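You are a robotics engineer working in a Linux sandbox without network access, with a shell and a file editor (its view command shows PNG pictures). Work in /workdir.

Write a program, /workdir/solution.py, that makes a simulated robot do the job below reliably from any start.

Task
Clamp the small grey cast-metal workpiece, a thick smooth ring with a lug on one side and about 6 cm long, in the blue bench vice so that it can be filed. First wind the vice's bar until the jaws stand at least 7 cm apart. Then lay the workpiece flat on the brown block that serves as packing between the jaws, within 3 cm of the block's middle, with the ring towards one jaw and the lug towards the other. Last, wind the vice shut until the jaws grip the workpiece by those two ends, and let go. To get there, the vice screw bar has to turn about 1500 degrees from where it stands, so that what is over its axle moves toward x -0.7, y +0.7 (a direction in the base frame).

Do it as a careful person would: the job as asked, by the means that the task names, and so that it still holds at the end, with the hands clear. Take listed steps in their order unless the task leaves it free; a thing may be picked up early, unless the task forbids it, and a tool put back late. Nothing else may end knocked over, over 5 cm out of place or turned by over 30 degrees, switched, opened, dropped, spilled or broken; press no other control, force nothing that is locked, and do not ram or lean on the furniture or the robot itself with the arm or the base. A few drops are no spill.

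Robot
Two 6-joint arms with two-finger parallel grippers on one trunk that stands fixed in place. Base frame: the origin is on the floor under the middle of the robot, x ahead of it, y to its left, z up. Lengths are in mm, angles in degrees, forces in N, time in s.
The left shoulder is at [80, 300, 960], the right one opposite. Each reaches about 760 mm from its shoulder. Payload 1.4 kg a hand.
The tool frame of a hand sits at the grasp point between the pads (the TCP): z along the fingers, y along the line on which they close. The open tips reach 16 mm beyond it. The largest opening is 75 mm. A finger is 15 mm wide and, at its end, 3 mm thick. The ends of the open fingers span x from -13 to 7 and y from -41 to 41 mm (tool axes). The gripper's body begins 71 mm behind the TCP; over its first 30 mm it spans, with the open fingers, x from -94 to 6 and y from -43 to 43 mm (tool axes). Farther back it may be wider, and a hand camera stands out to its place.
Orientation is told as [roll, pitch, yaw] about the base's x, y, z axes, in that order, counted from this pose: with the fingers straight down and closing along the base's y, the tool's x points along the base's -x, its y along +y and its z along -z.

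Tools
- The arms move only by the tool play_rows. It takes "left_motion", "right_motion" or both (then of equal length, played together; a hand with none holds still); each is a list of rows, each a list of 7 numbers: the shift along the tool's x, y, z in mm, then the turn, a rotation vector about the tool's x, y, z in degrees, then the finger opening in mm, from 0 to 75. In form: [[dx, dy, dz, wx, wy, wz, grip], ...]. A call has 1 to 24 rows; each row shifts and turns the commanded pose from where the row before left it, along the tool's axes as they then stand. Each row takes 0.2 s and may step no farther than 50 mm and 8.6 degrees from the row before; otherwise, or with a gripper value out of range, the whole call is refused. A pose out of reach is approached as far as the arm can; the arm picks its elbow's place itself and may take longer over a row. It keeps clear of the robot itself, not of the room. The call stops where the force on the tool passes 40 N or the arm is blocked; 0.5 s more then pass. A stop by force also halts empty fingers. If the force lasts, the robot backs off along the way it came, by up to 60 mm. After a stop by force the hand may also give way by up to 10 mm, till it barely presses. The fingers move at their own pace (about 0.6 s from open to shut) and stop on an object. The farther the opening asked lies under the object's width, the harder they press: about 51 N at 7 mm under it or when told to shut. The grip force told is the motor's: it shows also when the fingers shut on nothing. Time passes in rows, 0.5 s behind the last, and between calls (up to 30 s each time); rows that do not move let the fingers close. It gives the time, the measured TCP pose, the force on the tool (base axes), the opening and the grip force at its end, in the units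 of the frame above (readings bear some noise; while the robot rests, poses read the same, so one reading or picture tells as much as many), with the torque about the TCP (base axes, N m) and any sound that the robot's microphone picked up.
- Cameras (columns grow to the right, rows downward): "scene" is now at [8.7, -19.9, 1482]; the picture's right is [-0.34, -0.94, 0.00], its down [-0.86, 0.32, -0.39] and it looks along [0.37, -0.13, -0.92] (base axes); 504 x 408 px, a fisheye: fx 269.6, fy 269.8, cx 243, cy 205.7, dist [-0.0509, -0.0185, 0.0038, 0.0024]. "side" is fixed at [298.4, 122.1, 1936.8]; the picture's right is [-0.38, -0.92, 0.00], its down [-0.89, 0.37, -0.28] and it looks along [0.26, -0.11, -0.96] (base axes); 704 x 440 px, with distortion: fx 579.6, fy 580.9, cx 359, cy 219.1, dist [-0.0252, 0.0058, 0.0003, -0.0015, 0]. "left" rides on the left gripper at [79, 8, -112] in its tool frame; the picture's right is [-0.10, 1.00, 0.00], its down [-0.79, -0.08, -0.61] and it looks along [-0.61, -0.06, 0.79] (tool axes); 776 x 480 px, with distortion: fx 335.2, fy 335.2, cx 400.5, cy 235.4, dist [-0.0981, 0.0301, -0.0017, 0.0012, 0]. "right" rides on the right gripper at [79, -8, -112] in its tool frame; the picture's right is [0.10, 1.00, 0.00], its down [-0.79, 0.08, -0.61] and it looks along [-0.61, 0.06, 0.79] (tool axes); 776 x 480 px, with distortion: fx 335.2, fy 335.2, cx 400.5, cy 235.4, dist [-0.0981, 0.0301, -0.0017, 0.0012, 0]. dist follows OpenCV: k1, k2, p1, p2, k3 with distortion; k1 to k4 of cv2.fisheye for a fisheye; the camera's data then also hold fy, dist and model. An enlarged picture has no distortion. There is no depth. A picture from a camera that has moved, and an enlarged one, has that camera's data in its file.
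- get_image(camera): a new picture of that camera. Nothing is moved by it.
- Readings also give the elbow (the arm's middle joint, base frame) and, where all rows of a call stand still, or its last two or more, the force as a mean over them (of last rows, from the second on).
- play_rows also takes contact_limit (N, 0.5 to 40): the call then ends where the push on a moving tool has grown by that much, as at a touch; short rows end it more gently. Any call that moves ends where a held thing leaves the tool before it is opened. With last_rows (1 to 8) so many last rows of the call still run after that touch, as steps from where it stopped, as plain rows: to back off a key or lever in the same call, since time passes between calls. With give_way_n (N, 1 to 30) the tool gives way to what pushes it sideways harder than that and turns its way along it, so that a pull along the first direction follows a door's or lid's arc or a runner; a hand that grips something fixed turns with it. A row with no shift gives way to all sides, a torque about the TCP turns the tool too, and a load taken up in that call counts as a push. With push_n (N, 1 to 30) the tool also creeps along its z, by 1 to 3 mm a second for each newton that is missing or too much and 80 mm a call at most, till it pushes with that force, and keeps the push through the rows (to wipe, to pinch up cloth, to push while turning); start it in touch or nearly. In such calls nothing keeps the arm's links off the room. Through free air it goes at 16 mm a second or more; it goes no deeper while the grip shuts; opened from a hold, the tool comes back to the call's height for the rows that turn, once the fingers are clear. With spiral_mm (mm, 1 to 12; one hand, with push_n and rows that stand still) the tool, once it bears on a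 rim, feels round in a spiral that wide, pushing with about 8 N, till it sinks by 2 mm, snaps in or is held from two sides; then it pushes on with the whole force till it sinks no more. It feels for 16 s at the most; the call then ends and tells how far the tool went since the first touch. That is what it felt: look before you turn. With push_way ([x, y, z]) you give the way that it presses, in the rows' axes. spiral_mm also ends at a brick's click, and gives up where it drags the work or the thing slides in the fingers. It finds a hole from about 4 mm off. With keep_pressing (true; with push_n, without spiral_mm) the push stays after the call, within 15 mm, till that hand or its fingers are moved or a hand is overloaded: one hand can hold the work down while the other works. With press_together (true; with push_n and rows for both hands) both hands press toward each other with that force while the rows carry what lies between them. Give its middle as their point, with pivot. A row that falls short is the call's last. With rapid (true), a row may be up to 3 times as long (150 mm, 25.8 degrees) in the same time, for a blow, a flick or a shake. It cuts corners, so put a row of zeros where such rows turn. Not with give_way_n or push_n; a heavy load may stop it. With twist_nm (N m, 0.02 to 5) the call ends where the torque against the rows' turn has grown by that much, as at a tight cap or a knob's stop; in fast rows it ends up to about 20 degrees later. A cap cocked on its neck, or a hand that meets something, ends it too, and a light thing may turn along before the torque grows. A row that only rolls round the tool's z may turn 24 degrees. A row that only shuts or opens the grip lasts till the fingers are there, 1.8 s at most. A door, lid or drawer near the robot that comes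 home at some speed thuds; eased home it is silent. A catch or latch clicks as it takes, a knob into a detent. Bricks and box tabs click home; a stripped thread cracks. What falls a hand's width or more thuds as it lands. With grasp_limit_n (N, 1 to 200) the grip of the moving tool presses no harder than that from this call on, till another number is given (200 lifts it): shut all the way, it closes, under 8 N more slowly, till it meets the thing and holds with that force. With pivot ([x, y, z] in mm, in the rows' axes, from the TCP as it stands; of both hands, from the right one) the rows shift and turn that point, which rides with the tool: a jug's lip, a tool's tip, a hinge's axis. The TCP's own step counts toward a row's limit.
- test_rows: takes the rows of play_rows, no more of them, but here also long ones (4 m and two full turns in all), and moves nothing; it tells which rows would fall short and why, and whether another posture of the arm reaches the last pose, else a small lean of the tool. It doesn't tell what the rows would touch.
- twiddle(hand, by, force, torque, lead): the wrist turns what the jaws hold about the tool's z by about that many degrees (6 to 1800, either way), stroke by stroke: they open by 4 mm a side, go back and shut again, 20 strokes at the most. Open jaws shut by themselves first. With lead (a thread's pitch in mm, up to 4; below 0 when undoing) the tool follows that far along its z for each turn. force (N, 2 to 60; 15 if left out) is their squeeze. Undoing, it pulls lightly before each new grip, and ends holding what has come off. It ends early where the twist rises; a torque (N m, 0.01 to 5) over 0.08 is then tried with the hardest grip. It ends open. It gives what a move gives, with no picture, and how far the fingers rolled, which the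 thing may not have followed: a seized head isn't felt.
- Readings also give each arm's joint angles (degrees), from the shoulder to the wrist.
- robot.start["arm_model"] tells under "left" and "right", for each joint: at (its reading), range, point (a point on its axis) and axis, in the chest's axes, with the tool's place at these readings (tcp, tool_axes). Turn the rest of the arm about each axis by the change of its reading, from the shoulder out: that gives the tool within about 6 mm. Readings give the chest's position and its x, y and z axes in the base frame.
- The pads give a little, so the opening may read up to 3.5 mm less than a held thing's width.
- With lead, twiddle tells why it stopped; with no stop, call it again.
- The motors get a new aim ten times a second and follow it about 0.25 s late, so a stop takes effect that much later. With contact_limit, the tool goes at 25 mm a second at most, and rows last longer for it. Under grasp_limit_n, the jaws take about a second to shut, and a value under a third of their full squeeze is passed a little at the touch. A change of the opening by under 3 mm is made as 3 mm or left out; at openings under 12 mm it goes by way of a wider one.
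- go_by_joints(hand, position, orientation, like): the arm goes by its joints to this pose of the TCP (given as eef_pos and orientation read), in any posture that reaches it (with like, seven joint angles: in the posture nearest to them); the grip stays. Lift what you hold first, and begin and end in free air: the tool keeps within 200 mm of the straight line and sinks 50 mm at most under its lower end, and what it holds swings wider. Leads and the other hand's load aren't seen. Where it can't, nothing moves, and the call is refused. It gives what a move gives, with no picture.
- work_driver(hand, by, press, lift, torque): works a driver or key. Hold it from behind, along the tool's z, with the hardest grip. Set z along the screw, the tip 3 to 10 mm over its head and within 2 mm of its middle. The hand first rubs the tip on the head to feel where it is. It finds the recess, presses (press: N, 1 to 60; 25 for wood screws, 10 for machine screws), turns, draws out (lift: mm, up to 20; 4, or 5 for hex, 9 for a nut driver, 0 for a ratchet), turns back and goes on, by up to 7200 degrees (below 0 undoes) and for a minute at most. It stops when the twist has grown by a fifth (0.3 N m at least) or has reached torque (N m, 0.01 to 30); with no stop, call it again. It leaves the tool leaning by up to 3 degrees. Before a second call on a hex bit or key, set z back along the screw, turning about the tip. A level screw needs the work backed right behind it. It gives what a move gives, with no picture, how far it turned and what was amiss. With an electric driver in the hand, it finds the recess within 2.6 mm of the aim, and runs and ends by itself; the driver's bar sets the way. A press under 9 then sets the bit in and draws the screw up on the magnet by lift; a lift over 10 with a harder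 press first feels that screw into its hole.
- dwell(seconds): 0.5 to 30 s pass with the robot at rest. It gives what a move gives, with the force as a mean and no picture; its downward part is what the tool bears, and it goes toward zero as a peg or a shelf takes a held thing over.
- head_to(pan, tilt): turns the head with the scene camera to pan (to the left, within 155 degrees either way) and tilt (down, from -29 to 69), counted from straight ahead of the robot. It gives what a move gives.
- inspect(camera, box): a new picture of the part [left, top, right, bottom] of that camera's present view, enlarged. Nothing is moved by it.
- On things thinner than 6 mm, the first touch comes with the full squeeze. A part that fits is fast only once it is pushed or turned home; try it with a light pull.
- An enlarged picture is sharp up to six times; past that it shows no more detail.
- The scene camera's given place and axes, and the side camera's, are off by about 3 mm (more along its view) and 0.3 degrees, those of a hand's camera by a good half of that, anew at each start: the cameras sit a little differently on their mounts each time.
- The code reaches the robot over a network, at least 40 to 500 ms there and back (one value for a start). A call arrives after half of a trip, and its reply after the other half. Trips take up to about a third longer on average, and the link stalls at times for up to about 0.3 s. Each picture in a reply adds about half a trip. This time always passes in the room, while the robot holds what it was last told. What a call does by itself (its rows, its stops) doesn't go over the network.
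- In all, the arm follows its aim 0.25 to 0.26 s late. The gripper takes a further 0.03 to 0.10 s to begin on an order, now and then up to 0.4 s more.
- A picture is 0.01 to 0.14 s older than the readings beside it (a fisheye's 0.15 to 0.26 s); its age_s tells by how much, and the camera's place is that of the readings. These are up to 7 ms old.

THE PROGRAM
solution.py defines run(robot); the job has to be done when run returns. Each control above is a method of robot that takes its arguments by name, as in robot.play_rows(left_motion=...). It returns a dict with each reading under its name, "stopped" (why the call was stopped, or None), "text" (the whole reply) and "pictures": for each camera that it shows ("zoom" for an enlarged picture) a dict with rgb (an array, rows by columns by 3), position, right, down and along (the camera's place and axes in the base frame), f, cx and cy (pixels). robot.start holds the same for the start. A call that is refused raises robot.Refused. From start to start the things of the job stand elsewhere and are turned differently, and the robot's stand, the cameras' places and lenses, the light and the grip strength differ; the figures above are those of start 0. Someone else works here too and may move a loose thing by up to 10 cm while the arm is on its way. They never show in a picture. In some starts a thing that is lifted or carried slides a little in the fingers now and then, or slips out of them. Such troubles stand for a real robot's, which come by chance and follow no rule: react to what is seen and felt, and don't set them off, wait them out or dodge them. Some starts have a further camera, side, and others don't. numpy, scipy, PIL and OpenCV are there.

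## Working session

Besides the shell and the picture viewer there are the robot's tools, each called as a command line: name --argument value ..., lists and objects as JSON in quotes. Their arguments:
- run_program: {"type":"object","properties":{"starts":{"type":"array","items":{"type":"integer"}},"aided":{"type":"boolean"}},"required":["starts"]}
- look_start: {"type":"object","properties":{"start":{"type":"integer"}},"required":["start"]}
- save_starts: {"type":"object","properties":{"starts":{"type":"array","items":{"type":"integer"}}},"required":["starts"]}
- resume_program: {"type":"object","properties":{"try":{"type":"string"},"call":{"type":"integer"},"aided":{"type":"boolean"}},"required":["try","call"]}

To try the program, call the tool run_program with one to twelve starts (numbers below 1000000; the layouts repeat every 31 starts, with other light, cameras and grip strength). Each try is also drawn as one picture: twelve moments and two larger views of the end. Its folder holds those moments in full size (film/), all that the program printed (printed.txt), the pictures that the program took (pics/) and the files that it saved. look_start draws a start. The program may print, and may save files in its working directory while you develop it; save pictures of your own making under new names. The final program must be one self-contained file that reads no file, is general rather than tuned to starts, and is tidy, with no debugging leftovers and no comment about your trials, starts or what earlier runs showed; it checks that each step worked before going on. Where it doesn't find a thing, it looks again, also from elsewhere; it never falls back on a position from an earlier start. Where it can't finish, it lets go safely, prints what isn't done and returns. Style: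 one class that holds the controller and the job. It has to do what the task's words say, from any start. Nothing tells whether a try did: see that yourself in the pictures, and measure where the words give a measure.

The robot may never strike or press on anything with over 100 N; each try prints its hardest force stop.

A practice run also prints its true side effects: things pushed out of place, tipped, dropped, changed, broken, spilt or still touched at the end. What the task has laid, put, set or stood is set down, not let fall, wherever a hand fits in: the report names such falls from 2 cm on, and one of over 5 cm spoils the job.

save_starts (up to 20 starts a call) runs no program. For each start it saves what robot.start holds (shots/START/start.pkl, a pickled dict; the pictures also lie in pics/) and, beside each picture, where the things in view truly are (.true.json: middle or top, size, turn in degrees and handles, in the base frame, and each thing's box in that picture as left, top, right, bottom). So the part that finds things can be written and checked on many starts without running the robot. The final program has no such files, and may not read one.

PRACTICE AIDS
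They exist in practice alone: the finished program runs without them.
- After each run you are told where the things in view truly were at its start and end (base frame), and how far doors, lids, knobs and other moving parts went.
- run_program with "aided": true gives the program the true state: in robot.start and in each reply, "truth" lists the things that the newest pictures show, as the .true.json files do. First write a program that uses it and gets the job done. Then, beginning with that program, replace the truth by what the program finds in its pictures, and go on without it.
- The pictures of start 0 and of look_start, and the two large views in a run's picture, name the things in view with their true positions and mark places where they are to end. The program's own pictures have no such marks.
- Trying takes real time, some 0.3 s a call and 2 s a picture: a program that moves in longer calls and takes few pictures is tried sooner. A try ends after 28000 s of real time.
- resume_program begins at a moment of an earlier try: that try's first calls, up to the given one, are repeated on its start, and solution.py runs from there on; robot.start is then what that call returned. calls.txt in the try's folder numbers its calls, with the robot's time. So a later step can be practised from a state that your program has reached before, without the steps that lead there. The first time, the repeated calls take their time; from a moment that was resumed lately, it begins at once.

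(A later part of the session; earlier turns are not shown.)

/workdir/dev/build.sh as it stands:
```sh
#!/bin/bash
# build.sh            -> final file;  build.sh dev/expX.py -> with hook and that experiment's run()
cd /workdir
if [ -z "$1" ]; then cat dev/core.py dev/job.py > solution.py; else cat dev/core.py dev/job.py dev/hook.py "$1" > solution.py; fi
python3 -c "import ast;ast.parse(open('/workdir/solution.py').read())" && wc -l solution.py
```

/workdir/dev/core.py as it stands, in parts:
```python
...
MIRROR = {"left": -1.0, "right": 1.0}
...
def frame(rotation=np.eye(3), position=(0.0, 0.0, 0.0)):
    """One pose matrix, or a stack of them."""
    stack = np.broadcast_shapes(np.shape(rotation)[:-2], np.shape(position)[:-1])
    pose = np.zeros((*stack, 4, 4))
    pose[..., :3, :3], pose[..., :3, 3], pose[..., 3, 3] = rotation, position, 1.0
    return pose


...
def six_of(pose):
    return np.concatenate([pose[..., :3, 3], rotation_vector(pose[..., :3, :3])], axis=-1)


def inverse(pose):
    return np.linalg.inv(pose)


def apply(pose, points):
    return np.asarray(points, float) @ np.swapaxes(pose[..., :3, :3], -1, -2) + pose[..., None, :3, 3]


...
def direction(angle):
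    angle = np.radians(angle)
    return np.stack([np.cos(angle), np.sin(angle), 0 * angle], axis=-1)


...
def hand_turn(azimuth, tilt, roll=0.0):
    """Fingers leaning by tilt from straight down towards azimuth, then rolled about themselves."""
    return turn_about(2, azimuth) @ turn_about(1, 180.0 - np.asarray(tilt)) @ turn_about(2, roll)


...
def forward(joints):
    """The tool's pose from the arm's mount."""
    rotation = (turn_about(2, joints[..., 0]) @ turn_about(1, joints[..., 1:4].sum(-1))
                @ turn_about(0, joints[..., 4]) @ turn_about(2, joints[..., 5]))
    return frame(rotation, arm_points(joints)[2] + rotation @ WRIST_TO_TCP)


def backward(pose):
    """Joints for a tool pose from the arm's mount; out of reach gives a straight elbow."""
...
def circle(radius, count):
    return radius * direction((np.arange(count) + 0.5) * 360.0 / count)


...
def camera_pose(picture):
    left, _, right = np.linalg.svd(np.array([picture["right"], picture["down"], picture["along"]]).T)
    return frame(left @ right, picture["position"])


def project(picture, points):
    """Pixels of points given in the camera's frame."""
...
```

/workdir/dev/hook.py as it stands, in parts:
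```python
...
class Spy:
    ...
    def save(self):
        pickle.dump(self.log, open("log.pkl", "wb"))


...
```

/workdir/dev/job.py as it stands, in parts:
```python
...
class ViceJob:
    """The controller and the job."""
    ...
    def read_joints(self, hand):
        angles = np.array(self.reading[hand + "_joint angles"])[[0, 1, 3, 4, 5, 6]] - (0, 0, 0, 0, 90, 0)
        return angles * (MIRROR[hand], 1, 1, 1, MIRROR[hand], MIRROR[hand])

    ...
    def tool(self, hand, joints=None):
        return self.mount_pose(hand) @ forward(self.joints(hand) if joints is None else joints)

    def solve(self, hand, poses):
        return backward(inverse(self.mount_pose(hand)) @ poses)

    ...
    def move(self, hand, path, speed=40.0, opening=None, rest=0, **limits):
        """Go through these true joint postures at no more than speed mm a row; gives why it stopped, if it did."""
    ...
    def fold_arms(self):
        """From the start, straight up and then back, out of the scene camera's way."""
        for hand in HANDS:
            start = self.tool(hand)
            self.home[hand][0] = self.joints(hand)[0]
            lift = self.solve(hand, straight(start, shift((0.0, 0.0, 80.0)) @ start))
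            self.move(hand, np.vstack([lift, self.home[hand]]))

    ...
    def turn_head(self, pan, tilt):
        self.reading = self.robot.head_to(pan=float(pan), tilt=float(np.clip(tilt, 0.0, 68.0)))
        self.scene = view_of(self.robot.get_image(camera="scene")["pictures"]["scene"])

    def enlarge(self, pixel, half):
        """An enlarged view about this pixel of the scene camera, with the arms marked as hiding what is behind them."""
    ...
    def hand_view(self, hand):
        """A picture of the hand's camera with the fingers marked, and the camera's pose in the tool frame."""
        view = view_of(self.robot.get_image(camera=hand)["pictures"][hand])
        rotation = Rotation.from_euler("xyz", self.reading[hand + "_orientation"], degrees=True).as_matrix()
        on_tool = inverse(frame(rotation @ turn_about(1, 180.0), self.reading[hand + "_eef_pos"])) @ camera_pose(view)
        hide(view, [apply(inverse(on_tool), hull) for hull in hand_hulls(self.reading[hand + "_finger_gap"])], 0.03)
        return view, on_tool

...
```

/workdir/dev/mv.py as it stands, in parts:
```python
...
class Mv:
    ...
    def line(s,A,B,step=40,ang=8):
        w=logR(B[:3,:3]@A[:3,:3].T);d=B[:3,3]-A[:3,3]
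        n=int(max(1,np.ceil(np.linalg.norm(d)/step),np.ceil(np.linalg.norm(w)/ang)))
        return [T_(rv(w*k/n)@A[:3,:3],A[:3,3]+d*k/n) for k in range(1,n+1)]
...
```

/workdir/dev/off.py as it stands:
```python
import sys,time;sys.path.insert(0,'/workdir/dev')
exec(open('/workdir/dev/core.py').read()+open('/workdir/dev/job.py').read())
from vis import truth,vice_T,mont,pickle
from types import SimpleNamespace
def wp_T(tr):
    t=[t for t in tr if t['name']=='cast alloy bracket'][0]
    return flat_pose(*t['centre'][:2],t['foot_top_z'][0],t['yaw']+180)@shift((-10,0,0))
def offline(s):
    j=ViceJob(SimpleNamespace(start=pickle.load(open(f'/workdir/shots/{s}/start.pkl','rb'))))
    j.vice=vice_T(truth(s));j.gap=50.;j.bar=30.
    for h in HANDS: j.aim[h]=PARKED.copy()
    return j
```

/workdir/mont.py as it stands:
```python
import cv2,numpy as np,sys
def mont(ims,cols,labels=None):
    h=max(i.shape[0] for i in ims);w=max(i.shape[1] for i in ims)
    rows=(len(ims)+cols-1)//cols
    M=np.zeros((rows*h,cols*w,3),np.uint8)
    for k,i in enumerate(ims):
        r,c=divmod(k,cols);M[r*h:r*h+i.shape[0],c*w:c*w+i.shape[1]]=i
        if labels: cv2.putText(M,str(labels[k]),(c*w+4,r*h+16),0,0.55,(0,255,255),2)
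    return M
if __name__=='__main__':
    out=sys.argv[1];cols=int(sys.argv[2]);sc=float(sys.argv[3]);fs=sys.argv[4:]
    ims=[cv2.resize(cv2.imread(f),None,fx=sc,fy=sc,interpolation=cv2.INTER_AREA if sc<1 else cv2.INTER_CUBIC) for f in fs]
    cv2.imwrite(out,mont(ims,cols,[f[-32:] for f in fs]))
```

run_program --starts '[4]' --aided true

```text
start 4: the program ran to its end; ended at 66 s after 52 calls; force stops 0; side effects: none; picture: runs/009_start4/film.png
truly, at the start (base frame, mm): vice screw bar middle [475.0, -70.0, 914.0], turned to 3000.0 degrees (shut 0.0, open 200.0); cast alloy bracket middle [806.0, 86.0, 877.0], turned 48.0 degrees; sanding block middle [572.0, -70.0, 945.0], turned -90.0 degrees; front wheel axle middle [630.0, 259.0, 878.0], turned 0.0 degrees; axle nut middle [630.0, 167.0, 878.0], turned 0.0 degrees; vice jaw middle [550.0, -70.0, 938.0], slid to 50.0 (shut 0.0, open 80.0); greasy drive sprocket middle [690.0, 260.0, 873.0], turned -90.0 degrees
truly, at the end (base frame, mm): vice screw bar middle [475.0, -70.0, 914.0], turned to 3000.0 degrees (shut 0.0, open 200.0); cast alloy bracket middle [809.0, 85.0, 877.0], turned 47.0 degrees; sanding block middle [572.0, -70.0, 945.0], turned -90.0 degrees; kitchen scale tare button middle [844.0, 215.0, 887.0], slid to -0.0 (shut 0.0, open 2.0); axle nut middle [630.0, 167.0, 878.0], turned 0.0 degrees; rusty exhaust hanger middle [930.0, 50.0, 885.0], turned -15.0 degrees; greasy drive sprocket middle [690.0, 260.0, 873.0], turned -90.0 degrees; front wheel axle middle [630.0, 259.0, 878.0], turned 0.0 degrees; kitchen scale middle [930.0, 270.0, 877.0], turned -90.0 degrees; vice jaw middle [550.0, -70.0, 938.0], slid to 50.0 (shut 0.0, open 80.0); bench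 grinder switch middle [1045.0, -20.0, 896.0], turned to -7.0 degrees (shut -7.0, open 7.0); bench grinder wheels middle [1120.0, -20.0, 993.0], turned to 0.0 degrees (shut 0.0, open 180.0); steel wash pan middle [1170.0, 295.0, 898.0], turned -90.0 degrees; round engine cover middle [922.0, 514.0, 877.0], turned -70.0 degrees
truly, parts that move: vice screw bar turns from 0 (shut) to 200 (open) degrees: 3000 at the start, 3000 to 3000 on the way, 3000 at the end; vice jaw slides from 0 (shut) to 80 (open) mm: 50 at the start, 50 to 50 on the way, 50 at the end; kitchen scale tare button slides from 0 (shut) to 2 (open) mm: -0 at the start, -0 to -0 on the way, -0 at the end; bench grinder switch turns from -7 (shut) to 7 (open) degrees: -7 at the start, -7 to -7 on the way, -7 at the end; bench grinder wheels turns from 0 (shut) to 180 (open) degrees: 0 at the start, 0 to 0 on the way, 0 at the end
9.2 181.7  16.5] give [ 0.2  0.6  1.  -0.8 -0.  -0.2] [ 4.1 -1.4 -1.8]
55 tcp [148.8 124.8  57.3] cam [ 19.9 182.6  13.2] give [ 0.1  0.5  1.3 -1.1 -0.  -0.2] [ 4.9 -1.8 -2. ]
50 tcp [148.4 125.   53.3] cam [ 19.6 182.7   8.9] give [ 0.1  0.9  0.8 -0.8 -0.  -0.2] [ 5.2 -1.9 -2.4]
45 tcp [148.4 124.9  53.3] cam [ 19.5 182.5   8.9] give [ 0.1  1.1  1.5 -1.7 -0.  -0.1] [ 8.1 -2.9 -3.4]
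40 tcp [148.  125.   53.9] cam [ 19.4 182.5   8.8] give [ 0.1  1.8  1.1 -1.8 -0.  -0.1] [10.5 -3.8 -4.6]
35 tcp [148.2 125.   53.9] cam [ 19.6 182.4   8.5] give [ 0.1  2.1  1.6 -2.4 -0.  -0.1] [13.2 -4.8 -5.6]
piece [ 220.   167.1   -1.4   -0.    -0.  -131.7] r 783.6647512104362
joints [-20.2  86.4  13.8   7.   -8.5  55.4] 7.711106300354004
   hand fit: found 0.00 cam miss [-0.  0. -0.  0.  0. -0.] tcp miss [0. 0. 0.] sigma [1000. 1000. 1000. 1000. 1000. 1000.]
#31 t=35 cpu=0.1 sight_vice: ('left', False, array([-0.8,  0.4,  0.2, -1.6,  0.5,  3.4, -3.1,  0.2, -1.9]))
   hand fit: found 0.00 cam miss [ 0.  0. -0. -0. -0. -0.] tcp miss [0. 0. 0.] sigma [1000. 1000. 1000. 1000. 1000. 1000.]
#36 t=40 cpu=0.1 sight_vice: ('left', False, array([-0.8,  0.4,  0.2, -1.6,  0.5,  3.4, -3.1,  0.2, -1.9]))
-10 28 tip [195.9 173.   -6.8] give [ 0.8  5.7 -0.8  8.5  2.1 -1.5] [ 5.1 -0.6 -9.3] elbow 17.0 piece [ 220.   167.1   -1.4   -0.    -0.  -131.7]
-10 20 tip [196.2 173.4  -7.4] give [ 0.9  4.7  2.6  6.3  2.7 -1.6] [ 10.2  -1.2 -10.3] elbow 17.0 piece [ 220.   167.1   -1.4   -0.    -0.  -131.7]
-10 14 tip [197.7 172.2  -7.5] give [ 0.8  4.1  4.8  5.4  2.1 -1.4] [ 12.1  -1.  -10.5] elbow 17.0 piece [ 220.   167.1   -1.4   -0.    -0.  -131.7]
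  #43 STOP stopped in row 22 (left hand): the arm was blocked (hand on something outside); the commanded pose is now the measured one
-10 8 tip [202.4 170.2   0.7] give [0. 0. 0. 0. 0. 0.] [0. 0. 0.] elbow 5.0 piece [ 223.1  166.    -1.4   -0.    -0.  -132.7]
-20 8 tip [198.  170.7  -3. ] give [  0.2 -11.   21.8 -12.7  -0.   -0. ] [22.8 -1.6 -1.4] elbow 26.0 piece [ 223.1  166.    -1.4   -0.    -0.  -132.7]
-30 8 tip [198.  170.7  -3. ] give [  0.1 -17.6  35.2 -19.5  -0.1  -0. ] [35.2 -2.5 -2.3] elbow 39.0 piece [ 223.1  166.    -1.4   -0.    -0.  -132.7]
-45 8 tip [198.  170.7  -3. ] give [ -0.  -23.6  47.3 -25.6  -0.2  -0.1] [46.  -3.3 -3. ] elbow 51.0 piece [ 223.1  166.    -1.4   -0.    -0.  -132.7]
-45 40 tip [196.8 172.2  18.3] give [ -0.1 -20.9  39.6 -21.5  -0.3  -0.1] [27.5 -2.3  1.8] elbow 50.0 piece [ 223.1  166.    -1.4   -0.    -0.  -132.7]
```

```bash
cd /workdir && cat $(ls -d runs/*_start4 | tail -1)/printed.txt | cut -c1-200
```

```text
#8 t=8 cpu=1.4 find_vice: (array([591.9, -72.6, 869.4,   0. ,   0. ,  -0.3]), np.float64(52.2), np.float64(30.0))
   hand fit: found 0.80 cam miss [-2.6 -5.5 -5.3 -2.4 -2.3  2.4] tcp miss [-11.5  -6.9  -4.3] sigma [10.1 18.1  8.1  3.8  3.7  5.3]
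#14 t=16 cpu=0.1 sight_vice: ('left', np.True_, array([-0.8,  0.4,  0.2, -1.3,  0.5,  3.4, -2.1, -0.3, -1.6]))
   hand fit: found 0.79 cam miss [ 0.4 -2.7 -5.1 -1.5  0.6 -0.2] tcp miss [-5.2  4.8 -1.2] sigma [10.  18.3  8.9  3.8  3.8  5.4]
#15 t=16 cpu=0.1 sight_vice: ('left', np.True_, array([-0.8,  0.4,  0.2, -1.6,  0.5,  3.4, -3.1,  0.2, -1.9]))
75 tcp [148.1 124.8  76.9] cam [ 19.5 182.9  32.5] give [ 0.1  0.9  0.5 -0.5 -0.1 -0.3] [ 4.1 -1.4 -1.9]
65 tcp [148.4 124.7  67.8] cam [ 19.6 182.6  23.6] give [ 0.1  0.7  1.1 -1.1 -0.1 -0.2] [ 5.1 -1.8 -2.1]
60 tcp [148.1 123.7  60.4] cam [ 19.2 181.7  16.5] give [ 0.2  0.6  1.  -0.8 -0.  -0.2] [ 4.1 -1.4 -1.8]
55 tcp [148.8 124.8  57.3] cam [ 19.9 182.6  13.2] give [ 0.1  0.5  1.3 -1.1 -0.  -0.2] [ 4.9 -1.8 -2. ]
50 tcp [148.4 125.   53.3] cam [ 19.6 182.7   8.9] give [ 0.1  0.9  0.8 -0.8 -0.  -0.2] [ 5.2 -1.9 -2.4]
45 tcp [148.4 124.9  53.3] cam [ 19.5 182.5   8.9] give [ 0.1  1.1  1.5 -1.7 -0.  -0.1] [ 8.1 -2.9 -3.4]
40 tcp [148.  125.   53.9] cam [ 19.4 182.5   8.8] give [ 0.1  1.8  1.1 -1.8 -0.  -0.1] [10.5 -3.8 -4.6]
35 tcp [148.2 125.   53.9] cam [ 19.6 182.4   8.5] give [ 0.1  2.1  1.6 -2.4 -0.  -0.1] [13.2 -4.8 -5.6]
piece [ 220.   167.1   -1.4   -0.    -0.  -131.7] r 783.6647512104362
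joints [-20.2  86.4  13.8   7.   -8.5  55.4] 7.711106300354004
   hand fit: found 0.00 cam miss [-0.  0. -0.  0.  0. -0.] tcp miss [0. 0. 0.] sigma [1000. 1000. 1000. 1000. 1000. 1000.]
#31 t=35 cpu=0.1 sight_vice: ('left', False, array([-0.8,  0.4,  0.2, -1.6,  0.5,  3.4, -3.1,  0.2, -1.9]))
   hand fit: found 0.00 cam miss [ 0.  0. -0. -0. -0. -0.] tcp miss [0. 0. 0.] sigma [1000. 1000. 1000. 1000. 1000. 1000.]
#36 t=40 cpu=0.1 sight_vice: ('left', False, array([-0.8,  0.4,  0.2, -1.6,  0.5,  3.4, -3.1,  0.2, -1.9]))
-10 28 tip [195.9 173.   -6.8] give [ 0.8  5.7 -0.8  8.5  2.1 -1.5] [ 5.1 -0.6 -9.3] elbow 17.0 piece [ 220.   167.1   -1.4   -0.    -0.  -131.7]
-10 20 tip [196.2 173.4  -7.4] give [ 0.9  4.7  2.6  6.3  2.7 -1.6] [ 10.2  -1.2 -10.3] elbow 17.0 piece [ 220.   167.1   -1.4   -0.    -0.  -131.7]
-10 14 tip [197.7 172.2  -7.5] give [ 0.8  4.1  4.8  5.4  2.1 -1.4] [ 12.1  -1.  -10.5] elbow 17.0 piece [ 220.   167.1   -1.4   -0.    -0.  -131.7]
  #43 STOP stopped in row 22 (left hand): the arm was blocked (hand on something outside); the commanded pose is now the measured one
-10 8 tip [202.4 170.2   0.7] give [0. 0. 0. 0. 0. 0.] [0. 0. 0.] elbow 5.0 piece [ 223.1  166.    -1.4   -0.    -0.  -132.7]
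-20 8 tip [198.  170.7  -3. ] give [  0.2 -11.   21.8 -12.7  -0.   -0. ] [22.8 -1.6 -1.4] elbow 26.0 piece [ 223.1  166.    -1.4   -0.    -0.  -132.7]
-30 8 tip [198.  170.7  -3. ] give [  0.1 -17.6  35.2 -19.5  -0.1  -0. ] [35.2 -2.5 -2.3] elbow 39.0 piece [ 223.1  166.    -1.4   -0.    -0.  -132.7]
-45 8 tip [198.  170.7  -3. ] give [ -0.  -23.6  47.3 -25.6  -0.2  -0.1] [46.  -3.3 -3. ] elbow 51.0 piece [ 223.1  166.    -1.4   -0.    -0.  -132.7]
-45 40 tip [196.8 172.2  18.3] give [ -0.1 -20.9  39.6 -21.5  -0.3  -0.1] [27.5 -2.3  1.8] elbow 50.0 piece [ 223.1  166.    -1.4   -0.    -0.  -132.7]
```

```bash
cd /workdir && cat > dev/t_log.py <<'EOF'
from off import *
np.set_printoptions(precision=1,suppress=True,linewidth=200)
L=pickle.load(open(sys.argv[1]+'/log.pkl','rb'));a,b=int(sys.argv[2]),int(sys.argv[3])
for e,nx in zip(L,L[1:]+L[-1:]):
    if a<=e['n']<=b and e['name']=='play_rows':
        hand='left' if 'left_motion' in e['kwargs'] else 'right'
        r=e['reply'];q=(np.array(r[hand+'_joint angles'])[[0,1,3,4,5,6]]-(0,0,0,0,90,0))*(MIRROR[hand],1,1,1,MIRROR[hand],MIRROR[hand])
        aim=nx['state']['aim'][hand]
        extra=[l for l in r['text'].split('\n') if not l.startswith(('left','right','chest','head','time_s','truth'))]
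        print(e['n'],len(e['kwargs'][hand+'_motion']),'t',r['time_s'],'aim',aim,'q',q,'d',forward(q)[:3,3]-forward(aim)[:3,3],'F',r[hand+'_ft_force'],r[hand+'_finger_gap'],' | '.join(extra)[:300])
EOF
OMP_NUM_THREADS=1 python3 dev/t_log.py runs/009_start4 27 52; python3 - <<'EOF'
import pickle
s=pickle.load(open('/workdir/shots/4/start.pkl','rb'))
for j in s['arm_model']['left']['joints'] if 'joints' in s['arm_model']['left'] else s['arm_model']['left']: print(j)
EOF
```

```text
27 14 t 32.5 aim [-19.7  66.9  44.9  -3.6  -9.3  51.9] q [-19.5  65.2  47.   -3.3  -8.8  51.6] d [-3.9  2.4  1.9] F [-8.0, 3.9, 1.2] 0.0 
28 1 t 33.3 aim [-19.8  68.2  43.2  -3.8  -9.7  52.2] q [-19.6  66.9  44.3  -3.5  -9.6  52. ] d [-1.5  3.6  5.6] F [-11.4, 3.9, -0.1] 0.0 
29 1 t 34.2 aim [-19.9  68.1  43.7  -3.9  -9.4  52.2] q [-19.6  66.9  44.4  -3.9  -9.4  52.2] d [0.1 4.3 9.6] F [0.6, -0.2, 1.2] 0.0 
30 1 t 35.1 aim [-20.   68.1  44.1  -3.7  -9.3  52. ] q [-19.8  67.   44.6  -3.9  -9.4  52. ] d [ 0.5  2.8 10.4] F [-13.2, 5.5, 0.4] 0.0 
32 5 t 37.0 aim [-19.8  86.2  16.8   9.6  -9.1  52. ] q [-19.8  82.3  23.    6.3  -9.1  52.1] d [-0.1 -0.4 11.3] F [-12.2, 4.6, 2.8] 0.0 
33 1 t 37.9 aim [-19.5  88.4  16.8  12.3  -9.   52. ] q [-19.6  82.2  23.5   5.5  -9.2  52.3] d [ 9.7 -4.4 47.7] F [4.3, -2.8, 4.6] 0.0 
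34 2 t 39.1 aim [-19.4  90.6  16.8  15.6  -8.9  51.7] q [-19.8  84.4  19.6   7.5 -10.   52.5] d [ 22.7 -10.4  82.8] F [-8.4, 1.7, 9.6] 0.0 
35 1 t 40.0 aim [-19.1  91.   16.8  17.3  -8.2  51.3] q [-19.8  85.4  17.5   9.  -10.   52.5] d [ 27.4 -13.2  93.2] F [-1.7, -1.9, 8.7] 0.0 
37 19 t 44.6 aim [-19.1  91.1  16.8  17.3  -8.2  51.3] q [-19.9  85.4  17.5   8.8 -10.3  52.8] d [ 27.4 -13.7  94.4] F [-0.9, -2.3, 8.5] 0.0 
39 20 t 49.5 aim [-19.1  91.9  16.8  16.4  -8.2  51.3] q [-20.   87.2  14.2  10.1 -10.9  52.9] d [ 28.2 -13.6 101.6] F [-3.6, -1.8, 9.8] 0.0 
41 21 t 54.6 aim [-19.1  92.6  16.8  15.8  -8.2  51.3] q [-19.9  88.5  12.   10.4 -10.3  52.7] d [ 29.9 -14.7 107.2] F [-1.1, -1.7, 10.4] 0.0 
43 22 t 60.3 aim [-19.8  92.4   4.9  10.6  -9.6  53.6] q [-19.8  92.4   4.9  10.6  -9.6  53.6] d [0. 0. 0.] F [-1.0, 0.1, -0.5] 0.0 stops so far: 1 | stopped in row 22 (left hand): the arm was blocked (hand on something outside); the commanded pose is now the measured one
45 3 t 61.8 aim [-19.5  81.1  25.9   1.2  -9.1  52. ] q [-19.7  92.1   4.1  13.9  -9.1  52. ] d [ -2.7  -1.5 -10.5] F [9.6, -3.3, 2.1] 0.0 stops so far: 1
47 2 t 62.9 aim [-19.6  74.5  39.3  -5.6  -9.2  52. ] q [-19.7  92.1   4.1  13.9  -9.1  52. ] d [  6.9  -4.  -10.4] F [15.0, -5.2, 4.0] 0.0 stops so far: 1
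49 3 t 63.9 aim [-19.7  68.5  51.4 -11.7  -9.3  51.9] q [-19.7  92.1   4.1  13.9  -9.1  52. ] d [ 21.3  -7.7 -10.3] F [15.2, -7.2, 1.6] 0.0 stops so far: 1
51 6 t 66.0 aim [-19.7  65.6  49.6  -7.1  -9.3  51.9] q [-19.6  86.5  10.   14.4  -9.   52. ] d [ 20.3  -6.3 -20.8] F [-6.0, 2.2, -4.3] 0.0 stops so far: 1
at
range
point
axis
slides
tcp
tool_axes
```

```bash
cd /workdir
cat > dev/exp4.py <<'EOF'


def run(robot):
    spy = Spy(robot)
    j = spy.job = ViceJob(spy)
    rng = np.random.default_rng(1)
    rec = []
    try:
        j.fold_arms()
        hand = "left"
        for r, t, z in ((480, 30, 1080), (600, 50, 1050), (735, 72, 1010)):
            q0 = j.solve(hand, frame(hand_turn(-10, t, 20), j.mount[hand] * (1, 1, 0) + r * direction(-10.) + (0, 0, z)))
            j.move(hand, q0)
            for k in range(26):
                q = q0 + rng.uniform(-2.5, 2.5, 6) if k % 3 == 0 else j.aim[hand] + rng.uniform(-1, 1, 6)
                before = j.read_joints(hand)
                j.move(hand, q, 15.0 if k % 2 else 6.0)
                rec.append((r, before, j.aim[hand], j.read_joints(hand)))
            before = j.read_joints(hand); j.move(hand, j.aim[hand], rest=5); print(r, "creep", 10 * (j.read_joints(hand) - before))
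    except Exception:
        traceback.print_exc(file=__import__("sys").stdout)
    pickle.dump(rec, open("rec.pkl", "wb"))
EOF
dev/build.sh dev/exp4.py
```

```text
1112 solution.py
```

run_program --starts '[4,9,12]' --aided true

```text
start 4: the program ran to its end; ended at 102 s after 86 calls; force stops 0; side effects: none; picture: runs/010_start4/film.png
truly, at the start (base frame, mm): vice screw bar middle [475.0, -70.0, 914.0], turned to 3000.0 degrees (shut 0.0, open 200.0); cast alloy bracket middle [806.0, 86.0, 877.0], turned 48.0 degrees; sanding block middle [572.0, -70.0, 945.0], turned -90.0 degrees; front wheel axle middle [630.0, 259.0, 878.0], turned 0.0 degrees; axle nut middle [630.0, 167.0, 878.0], turned 0.0 degrees; vice jaw middle [550.0, -70.0, 938.0], slid to 50.0 (shut 0.0, open 80.0); greasy drive sprocket middle [690.0, 260.0, 873.0], turned -90.0 degrees
truly, at the end (base frame, mm): vice screw bar middle [475.0, -70.0, 914.0], turned to 3000.0 degrees (shut 0.0, open 200.0); cast alloy bracket middle [806.0, 86.0, 877.0], turned 48.0 degrees; sanding block middle [572.0, -70.0, 945.0], turned -90.0 degrees; kitchen scale tare button middle [844.0, 215.0, 887.0], slid to -0.0 (shut 0.0, open 2.0); greasy drive sprocket middle [690.0, 260.0, 873.0], turned -90.0 degrees; axle nut middle [630.0, 167.0, 878.0], turned 0.0 degrees; front wheel axle middle [630.0, 259.0, 878.0], turned 0.0 degrees; kitchen scale middle [930.0, 270.0, 877.0], turned -90.0 degrees; rusty exhaust hanger middle [930.0, 50.0, 885.0], turned -15.0 degrees; vice jaw middle [550.0, -70.0, 938.0], slid to 50.0 (shut 0.0, open 80.0); bench grinder switch middle [1045.0, -20.0, 896.0], turned to -7.0 degrees (shut -7.0, open 7.0); round engine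 cover middle [922.0, 514.0, 877.0], turned -70.0 degrees; bench grinder wheels middle [1120.0, -20.0, 993.0], turned to 0.0 degrees (shut 0.0, open 180.0); steel wash pan middle [1170.0, 295.0, 898.0], turned -90.0 degrees; alloy brake lever middle [1042.0, 473.0, 874.0], turned -82.0 degrees
truly, parts that move: vice screw bar turns from 0 (shut) to 200 (open) degrees: 3000 at the start, 3000 to 3000 on the way, 3000 at the end; vice jaw slides from 0 (shut) to 80 (open) mm: 50 at the start, 50 to 50 on the way, 50 at the end; kitchen scale tare button slides from 0 (shut) to 2 (open) mm: -0 at the start, -0 to -0 on the way, -0 at the end; bench grinder switch turns from -7 (shut) to 7 (open) degrees: -7 at the start, -7 to -7 on the way, -7 at the end; bench grinder wheels turns from 0 (shut) to 180 (open) degrees: 0 at the start, 0 to 0 on the way, 0 at the end
480 creep [0. 0. 0. 0. 0. 0.]
600 creep [ 0.  0.  0.  1. -1.  0.]
735 creep [0. 0. 0. 0. 0. 0.]

start 9: the program ran to its end; ended at 103 s after 86 calls; force stops 0; side effects: none; picture: runs/010_start9/film.png
truly, at the start (base frame, mm): vice screw bar middle [475.0, -70.0, 914.0], turned to 3000.0 degrees (shut 0.0, open 200.0); cast alloy bracket middle [659.0, 79.0, 877.0], turned 33.0 degrees; sanding block middle [572.0, -70.0, 945.0], turned -90.0 degrees; front wheel axle middle [630.0, 259.0, 878.0], turned 0.0 degrees; axle nut middle [630.0, 167.0, 878.0], turned 0.0 degrees; vice jaw middle [550.0, -70.0, 938.0], slid to 50.0 (shut 0.0, open 80.0); greasy drive sprocket middle [690.0, 260.0, 873.0], turned -90.0 degrees
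truly, at the end (base frame, mm): vice screw bar middle [475.0, -70.0, 914.0], turned to 3000.0 degrees (shut 0.0, open 200.0); cast alloy bracket middle [659.0, 79.0, 877.0], turned 33.0 degrees; sanding block middle [572.0, -70.0, 945.0], turned -90.0 degrees; kitchen scale tare button middle [844.0, 215.0, 887.0], slid to -0.0 (shut 0.0, open 2.0); greasy drive sprocket middle [690.0, 260.0, 873.0], turned -90.0 degrees; axle nut middle [630.0, 167.0, 878.0], turned 0.0 degrees; front wheel axle middle [630.0, 259.0, 878.0], turned 0.0 degrees; kitchen scale middle [930.0, 270.0, 877.0], turned -90.0 degrees; rusty exhaust hanger middle [930.0, 50.0, 885.0], turned -15.0 degrees; vice jaw middle [550.0, -70.0, 938.0], slid to 50.0 (shut 0.0, open 80.0); bench grinder switch middle [1045.0, -20.0, 896.0], turned to -7.0 degrees (shut -7.0, open 7.0); round engine cover middle [922.0, 514.0, 877.0], turned -70.0 degrees; bench grinder wheels middle [1120.0, -20.0, 993.0], turned to 0.0 degrees (shut 0.0, open 180.0); steel wash pan middle [1170.0, 295.0, 898.0], turned -90.0 degrees; alloy brake lever middle [1042.0, 473.0, 874.0], turned -82.0 degrees
truly, parts that move: vice screw bar turns from 0 (shut) to 200 (open) degrees: 3000 at the start, 3000 to 3000 on the way, 3000 at the end; vice jaw slides from 0 (shut) to 80 (open) mm: 50 at the start, 50 to 50 on the way, 50 at the end; kitchen scale tare button slides from 0 (shut) to 2 (open) mm: -0 at the start, -0 to -0 on the way, -0 at the end; bench grinder switch turns from -7 (shut) to 7 (open) degrees: -7 at the start, -7 to -7 on the way, -7 at the end; bench grinder wheels turns from 0 (shut) to 180 (open) degrees: 0 at the start, 0 to 0 on the way, 0 at the end
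480 creep [ 1.  0.  7. -1.  0.  0.]
600 creep [0. 0. 1. 0. 0. 0.]
735 creep [ 1.  0. 14.  0.  0.  0.]

start 12: the program ran to its end; ended at 111 s after 86 calls; force stops 1, the hardest at 40 N; side effects: vice jaw is still touched; picture: runs/010_start12/film.png
truly, at the start (base frame, mm): vice screw bar middle [425.0, -170.0, 914.0], turned to 3000.0 degrees (shut 0.0, open 200.0); cast alloy bracket middle [614.0, -27.0, 877.0], turned 26.0 degrees; sanding block middle [522.0, -170.0, 945.0], turned -90.0 degrees; vice jaw middle [500.0, -170.0, 938.0], slid to 50.0 (shut 0.0, open 80.0); front wheel axle middle [580.0, 159.0, 878.0], turned 0.0 degrees; greasy drive sprocket middle [640.0, 160.0, 873.0], turned -90.0 degrees; axle nut middle [580.0, 67.0, 878.0], turned 0.0 degrees; kitchen scale tare button middle [794.0, 115.0, 887.0], slid to -0.0 (shut 0.0, open 2.0)
truly, at the end (base frame, mm): vice screw bar middle [425.0, -170.0, 914.0], turned to 3000.0 degrees (shut 0.0, open 200.0); cast alloy bracket middle [614.0, -27.0, 877.0], turned 26.0 degrees; sanding block middle [522.0, -170.0, 945.0], turned -90.0 degrees; kitchen scale tare button middle [794.0, 115.0, 887.0], slid to -0.0 (shut 0.0, open 2.0); kitchen scale middle [880.0, 170.0, 877.0], turned -90.0 degrees; greasy drive sprocket middle [640.0, 160.0, 873.0], turned -90.0 degrees; vice jaw middle [500.0, -170.0, 938.0], slid to 50.0 (shut 0.0, open 80.0); front wheel axle middle [580.0, 159.0, 878.0], turned 0.0 degrees; axle nut middle [580.0, 67.0, 878.0], turned 0.0 degrees; rusty exhaust hanger middle [880.0, -50.0, 885.0], turned -15.0 degrees; round engine cover middle [872.0, 414.0, 877.0], turned -70.0 degrees; alloy brake lever middle [992.0, 373.0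, 874.0], turned -82.0 degrees; steel wash pan middle [1120.0, 195.0, 898.0], turned -90.0 degrees; bench grinder wheels middle [1070.0, -120.0, 993.0], turned to 0.0 degrees (shut 0.0, open 180.0)
truly, parts that move: vice screw bar turns from 0 (shut) to 200 (open) degrees: 3000 at the start, 3000 to 3000 on the way, 3000 at the end; vice jaw slides from 0 (shut) to 80 (open) mm: 50 at the start, 50 to 50 on the way, 50 at the end; kitchen scale tare button slides from 0 (shut) to 2 (open) mm: -0 at the start, -0 to -0 on the way, -0 at the end; bench grinder wheels turns from 0 (shut) to 180 (open) degrees: 0 at the start, 0 to 0 on the way, 0 at the end
  #2 STOP stopped in row 5 (right hand): the force on the tool passed its limit at 40 N (the readings are from after the stop); the commanded pose is now the measured one
480 creep [ 0.  1. -2.  1.  0.  0.]
600 creep [0. 0. 0. 0. 0. 0.]
735 creep [ 0. -1.  3. -1. -1.  0.]
```

```bash
cd /workdir && cat > dev/t_fr.py <<'EOF'
import pickle,numpy as np,cv2,glob
rows=[]
for f in sorted(glob.glob('/workdir/runs/010_*/rec.pkl')):
    R=pickle.load(open(f,'rb'));ims=[]
    for k in range(6):
        im=np.full((260,300,3),255,np.uint8);cv2.line(im,(150,0),(150,260),(180,)*3);
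        for g in (-2,-1,0,1,2): cv2.line(im,(0,130-60*g),(300,130-60*g),(200,)*3)
        for r,b,a,q in R:
            c={480:(255,0,0),600:(0,160,0),735:(0,0,255)}[r]
            cv2.circle(im,(int(150+40*(q-b)[k]),int(130-60*(a-q)[k])),2,c,-1)
        cv2.putText(im,f.split('/')[-2]+f' j{k}',(3,12),0,.45,(0,0,0));cv2.rectangle(im,(0,0),(299,259),(0,0,0));ims.append(im)
    rows.append(np.hstack(ims))
cv2.imwrite('/workdir/v/fr.png',np.vstack(rows))
EOF
python3 dev/t_fr.py
```

```text
(no output)
```

View /workdir/v/fr.png

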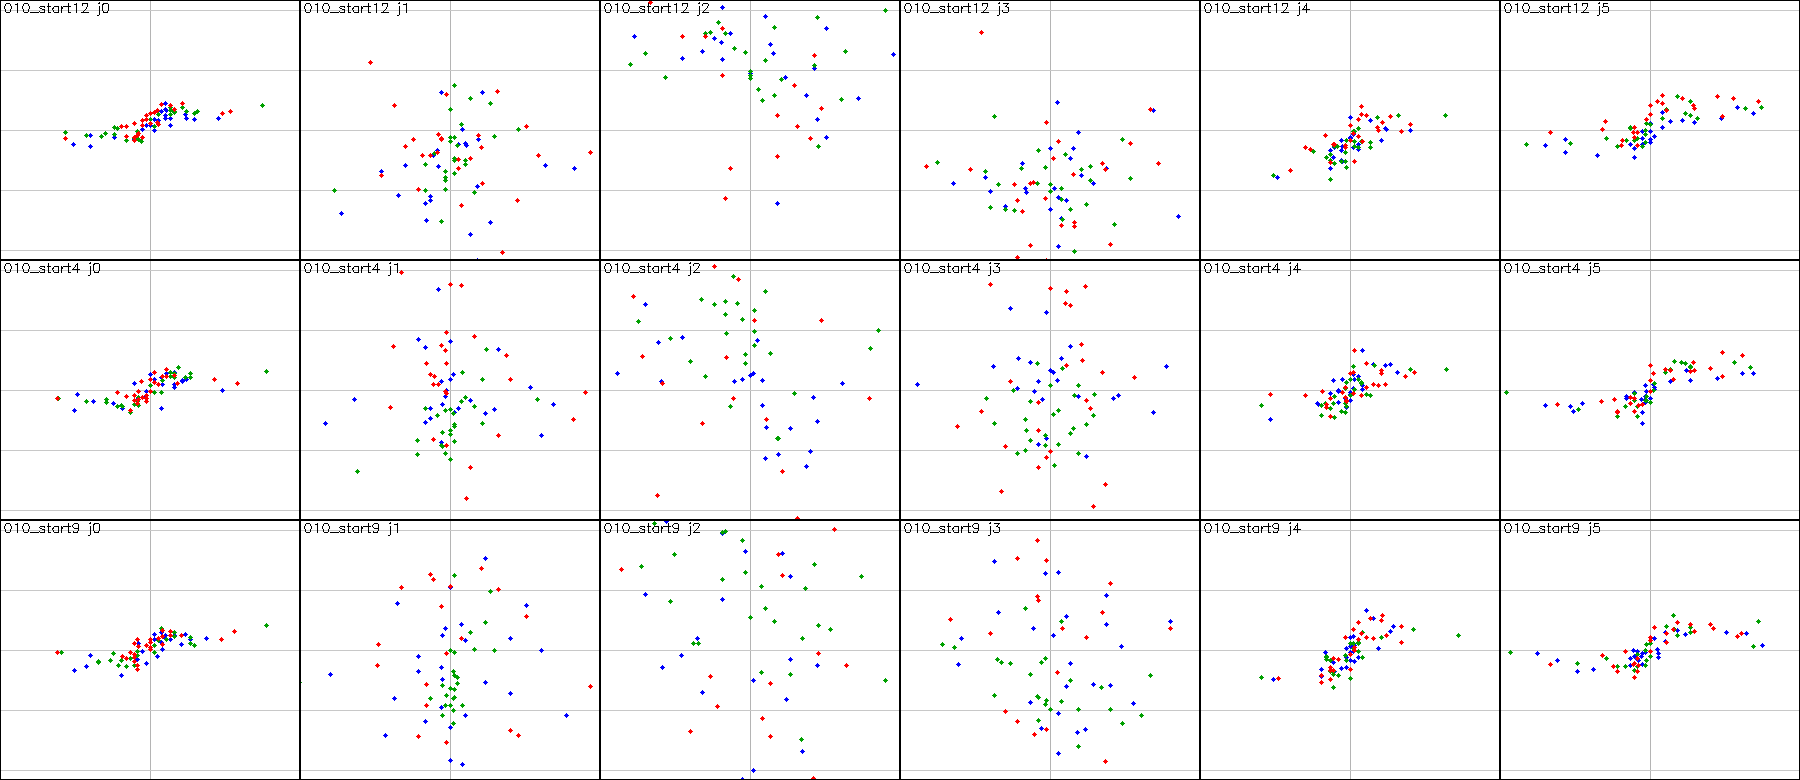

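```bash
cd /workdir && cat > dev/t_fr2.py <<'EOF'
from off import *
np.set_printoptions(precision=1,suppress=True,linewidth=200)
R=pickle.load(open('/workdir/runs/010_start4/rec.pkl','rb'))
pa=None
for r,b,a,q in R[:14]+R[52:68]:
    d=six_of(inverse(forward(a))@forward(q));dd=forward(q)[:3,3]-forward(a)[:3,3]
    print(r,'daim',(a-pa)[1:4] if pa is not None else 0,'dq',(q-b)[1:4],'give',(a-q)[1:4],'sum %.1f'%(a-q)[1:4].sum(),'cart',dd);pa=a
EOF
OMP_NUM_THREADS=1 python3 dev/t_fr2.py; python3 mont.py v/m.png 3 1.0 shots/12/pics/000_side.png $(ls runs/010_start12/film/*.png | head -2); head -8 runs/010_start12/calls.txt | cut -c1-300
```

```text
480 daim 0 dq [1.2 1.4 0.5] give [ 0.7 -1.3  0.7] sum 0.1 cart [-0.1  0.5  0.1]
480 daim [-0.2  0.1 -0.9] dq [ 0.9 -2.6  0.9] give [-0.4  1.4 -1.1] sum -0.1 cart [-1.9 -1.1  2.3]
480 daim [ 0.6 -0.4 -0.1] dq [ 0.   0.2 -0.3] give [ 0.2  0.8 -0.9] sum 0.1 cart [-2.7  0.6  4.2]
480 daim [-3.8  3.3 -2.3] dq [-3.1  4.5 -3.3] give [-0.6 -0.3  0.1] sum -0.8 cart [ 1.3  1.4 -6.1]
480 daim [ 0.4  0.1 -0.4] dq [ 0.2 -0.4 -0.2] give [-0.3  0.1 -0.2] sum -0.3 cart [-0.2 -1.9 -2.1]
480 daim [-0.8  0.2  0.6] dq [-0.2  0.1  0.1] give [-0.9  0.3  0.3] sum -0.3 cart [ 3.1 -2.1 -5.2]
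480 daim [ 1.7 -1.8 -1.2] dq [ 1.1 -2.3 -0.1] give [-0.3  0.8 -0.8] sum -0.3 cart [-0.6  3.4  0.3]
480 daim [-0.5  0.7  0. ] dq [-0.5  1.6 -0.8] give [-0.3 -0.1  0. ] sum -0.4 cart [ 1.2  3.1 -3.1]
480 daim [0.6 0.4 0.6] dq [0.5 0.  0.7] give [-0.2  0.2 -0.1] sum -0.0 cart [ 0.6  1.6 -0.4]
480 daim [-2.4  0.9  3.4] dq [-2.4  1.7  2.9] give [-0.2 -0.5  0.4] sum -0.3 cart [ 1.1 -0.6 -3.2]
480 daim [-1.   0.3  0.4] dq [-0.6  0.4  0.3] give [-0.5 -0.6  0.5] sum -0.6 cart [ 2.6  0.5 -6.5]
480 daim [0.3 0.6 0.9] dq [ 0.1 -0.2  1.6] give [-0.4  0.2 -0.1] sum -0.3 cart [ 0.8  1.1 -2.1]
480 daim [ 2.4 -2.2 -5.6] dq [ 2.  -2.2 -5.2] give [ 0.   0.1 -0.5] sum -0.3 cart [-2.  -0.4  0.2]
480 daim [ 0.8  0.3 -0.5] dq [ 0.   1.5 -1.4] give [ 0.8 -1.   0.4] sum 0.2 cart [-1.5  0.1  2. ]
735 daim [ 29.6 -11.1 -54.8] dq [-0.4  1.2  0.5] give [ 0.2 -2.1  1.4] sum -0.5 cart [ 0.1 -2.6 -9. ]
735 daim [-0.9  0.  -0.7] dq [-1.4 -2.7  1. ] give [ 0.7  0.6 -0.3] sum 1.0 cart [-0.2  3.8 12.2]
735 daim [-0.9  0.3 -0.9] dq [-0.1 -1.7 -0.1] give [-0.1  2.5 -1.1] sum 1.4 cart [-0.5  1.1 15.2]
735 daim [ 3.4 -0.3 -1.8] dq [ 3.4 -0.1 -1.2] give [-0.   2.3 -1.7] sum 0.6 cart [-1.3  1.  11.7]
735 daim [-0.7  0.6  0.7] dq [0.5 1.8 0. ] give [-1.3  1.2 -1. ] sum -1.1 cart [ -1.3  -3.7 -10.4]
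735 daim [-0.5 -0.   0. ] dq [-1.5 -0.9 -0.3] give [-0.3  2.1 -0.7] sum 1.1 cart [0.7 1.2 9.9]
735 daim [ 2.3 -0.6  2.5] dq [1.4 3.9 0.4] give [ 0.6 -2.4  1.4] sum -0.4 cart [ 0.6  3.4 -7. ]
735 daim [-0.   0.   0.2] dq [-0.2  0.3  0. ] give [ 0.7 -2.8  1.7] sum -0.3 cart [ 0.5  1.6 -6.4]
735 daim [-0.9  0.7  0.6] dq [-0.6 -2.2  2.1] give [0.4 0.1 0.2] sum 0.8 cart [ 0.2 -1.8  7. ]
735 daim [-0.8 -0.7 -2.3] dq [-0.4 -0.4 -1.7] give [ 0.1 -0.1 -0.4] sum -0.4 cart [-1.5 -2.2 -1.6]
735 daim [-0.3  0.1 -0.1] dq [-0.3 -0.6 -0.3] give [ 0.1  0.5 -0.2] sum 0.4 cart [0.2 0.9 4.5]
735 daim [ 0.7 -0.1  0.9] dq [-1.2  6.  -2.2] give [ 2.  -5.6  2.9] sum -0.7 cart [-1.2 -0.8 -9.4]
735 daim [-0.2  0.  -0.8] dq [ 0.  -1.4  0.4] give [ 1.8 -4.1  1.6] sum -0.7 cart [-2.3 -2.4 -5.1]
735 daim [0.3 0.  1. ] dq [ 0.3 -0.4  0.9] give [ 1.7 -3.8  1.7] sum -0.3 cart [-1.5 -2.2 -2. ]
735 daim [-0.1  0.  -0.4] dq [ 1.5 -5.   0.8] give [0.2 1.2 0.5] sum 1.9 cart [ 1.9 -1.7 13.8]
735 daim [-1.2  0.  -2.5] dq [-0.1  0.1 -1.1] give [-0.9  1.2 -0.9] sum -0.7 cart [-0.8 -2.8 -5.9]
1 2.4 s play_rows
2 4.0 s play_rows
3 6.4 s play_rows
4 7.8 s play_rows
5 8.7 s play_rows
6 9.7 s play_rows
7 10.8 s play_rows
8 12.0 s play_rows
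```

View /workdir/v/m.png

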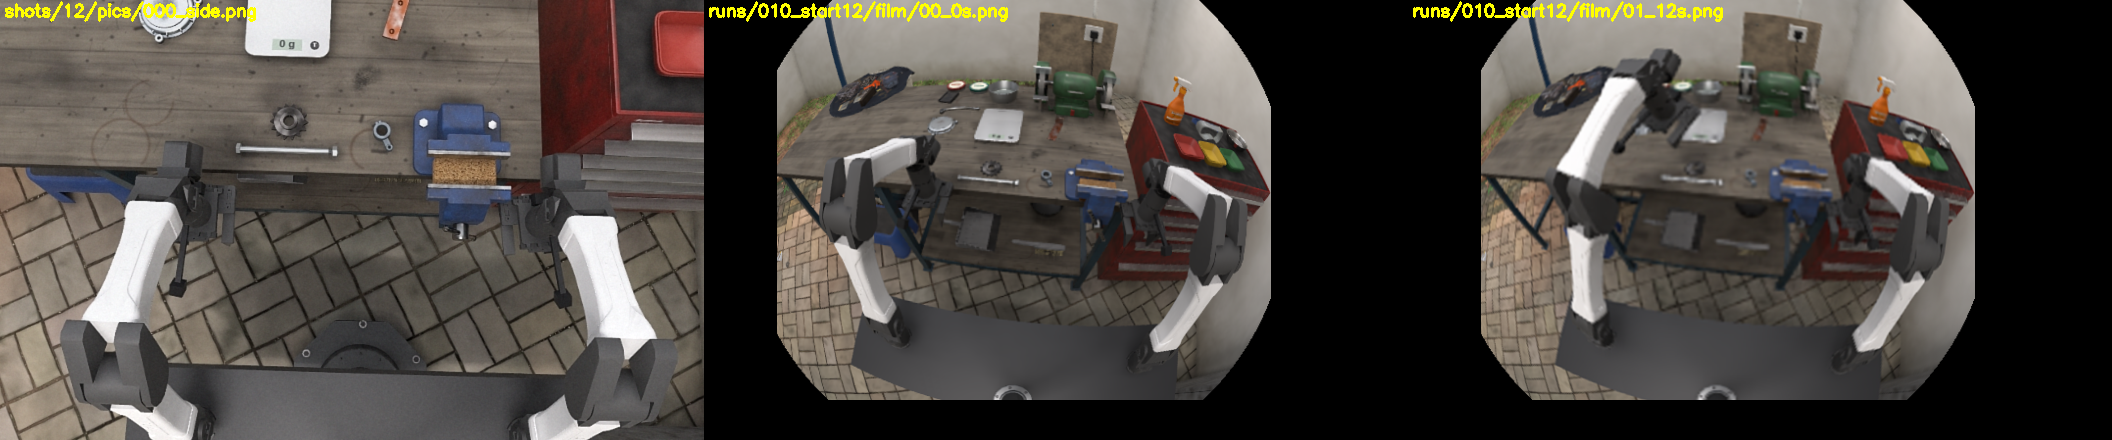

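```bash
cd /workdir && cat > dev/t_fr3.py <<'EOF'
from off import *
np.set_printoptions(precision=2,suppress=True,linewidth=200)
for s in (4,9):
  R=pickle.load(open(f'/workdir/runs/010_start{s}/rec.pkl','rb'))
  for r0 in (480,600,735):
    A=np.array([a for r,b,a,q in R if r==r0]);Q=np.array([q for r,b,a,q in R if r==r0])
    ln=lambda q:516*np.cos(np.radians(q[:,2]-13.75)/2)
    e=ln(Q)-ln(A);X=np.c_[np.ones(len(A)),A-A.mean(0)]
    c=np.linalg.lstsq(X,e,rcond=None)[0];print(s,r0,'std %.2f res %.2f'%(e.std(),(e-X@c).std()),c)
    D=np.diff(A,axis=0);X=np.c_[np.ones(len(D)),np.sign(D)];c=np.linalg.lstsq(X,e[1:],rcond=None)[0];print('     on signs res %.2f'%(e[1:]-X@c).std(),c)
EOF
OMP_NUM_THREADS=1 python3 dev/t_fr3.py
cat > dev/exp5.py <<'EOF'


def run(robot):
    spy = Spy(robot)
    j = spy.job = ViceJob(spy)
    j.fold_arms()
    j.turn_head(25, 45)
    hand = "left"
    for az, t, r, o in ((-30, 90, 0, 75), (-30, 90, 90, 75), (-30, 90, 0, 0), (-30, 90, 90, 0), (-30, 90, -90, 50), (-30, 40, 0, 50)):
        j.move(hand, j.solve(hand, frame(hand_turn(az, t, r), (520, 60, 1150))), opening=o, rest=2)
        p = apply(inverse(camera_pose(j.scene)) @ j.tool(hand), [(-20, 0, -80)])[0]
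        j.enlarge(project(j.scene, p), 80)
        j.hand_view(hand)
    spy.save()
EOF
dev/build.sh dev/exp5.py
```

```text
4 480 std 0.68 res 0.46 [-0.22 -0.25  0.26  0.22 -0.08 -0.13 -0.14]
     on signs res 0.56 [-0.09 -0.29  0.12 -0.08  0.1   0.21  0.25]
4 600 std 0.60 res 0.53 [ 0.66  0.14 -0.19  0.03 -0.08 -0.18  0.05]
     on signs res 0.54 [ 0.68 -0.04  0.17 -0.08 -0.11  0.14 -0.1 ]
4 735 std 0.40 res 0.30 [-0.13  0.01 -0.06  0.18 -0.14  0.12  0.02]
     on signs res 0.33 [-0.17 -0.13 -0.09  0.15 -0.06  0.05  0.19]
9 480 std 0.95 res 0.56 [ 0.08  0.27 -0.06  0.18 -0.16  0.02 -0.43]
     on signs res 0.74 [ 0.    0.26 -0.27 -0.05  0.04 -0.34 -0.55]
9 600 std 0.77 res 0.64 [ 0.71 -0.17  0.08 -0.    0.28 -0.06 -0.18]
     on signs res 0.69 [ 0.64 -0.01 -0.21  0.13  0.07 -0.3   0.08]
9 735 std 0.45 res 0.36 [-0.17  0.11 -0.15  0.08 -0.02  0.06 -0.  ]
     on signs res 0.39 [-0.19  0.07 -0.18  0.03 -0.06  0.08 -0.12]
1104 solution.py
```

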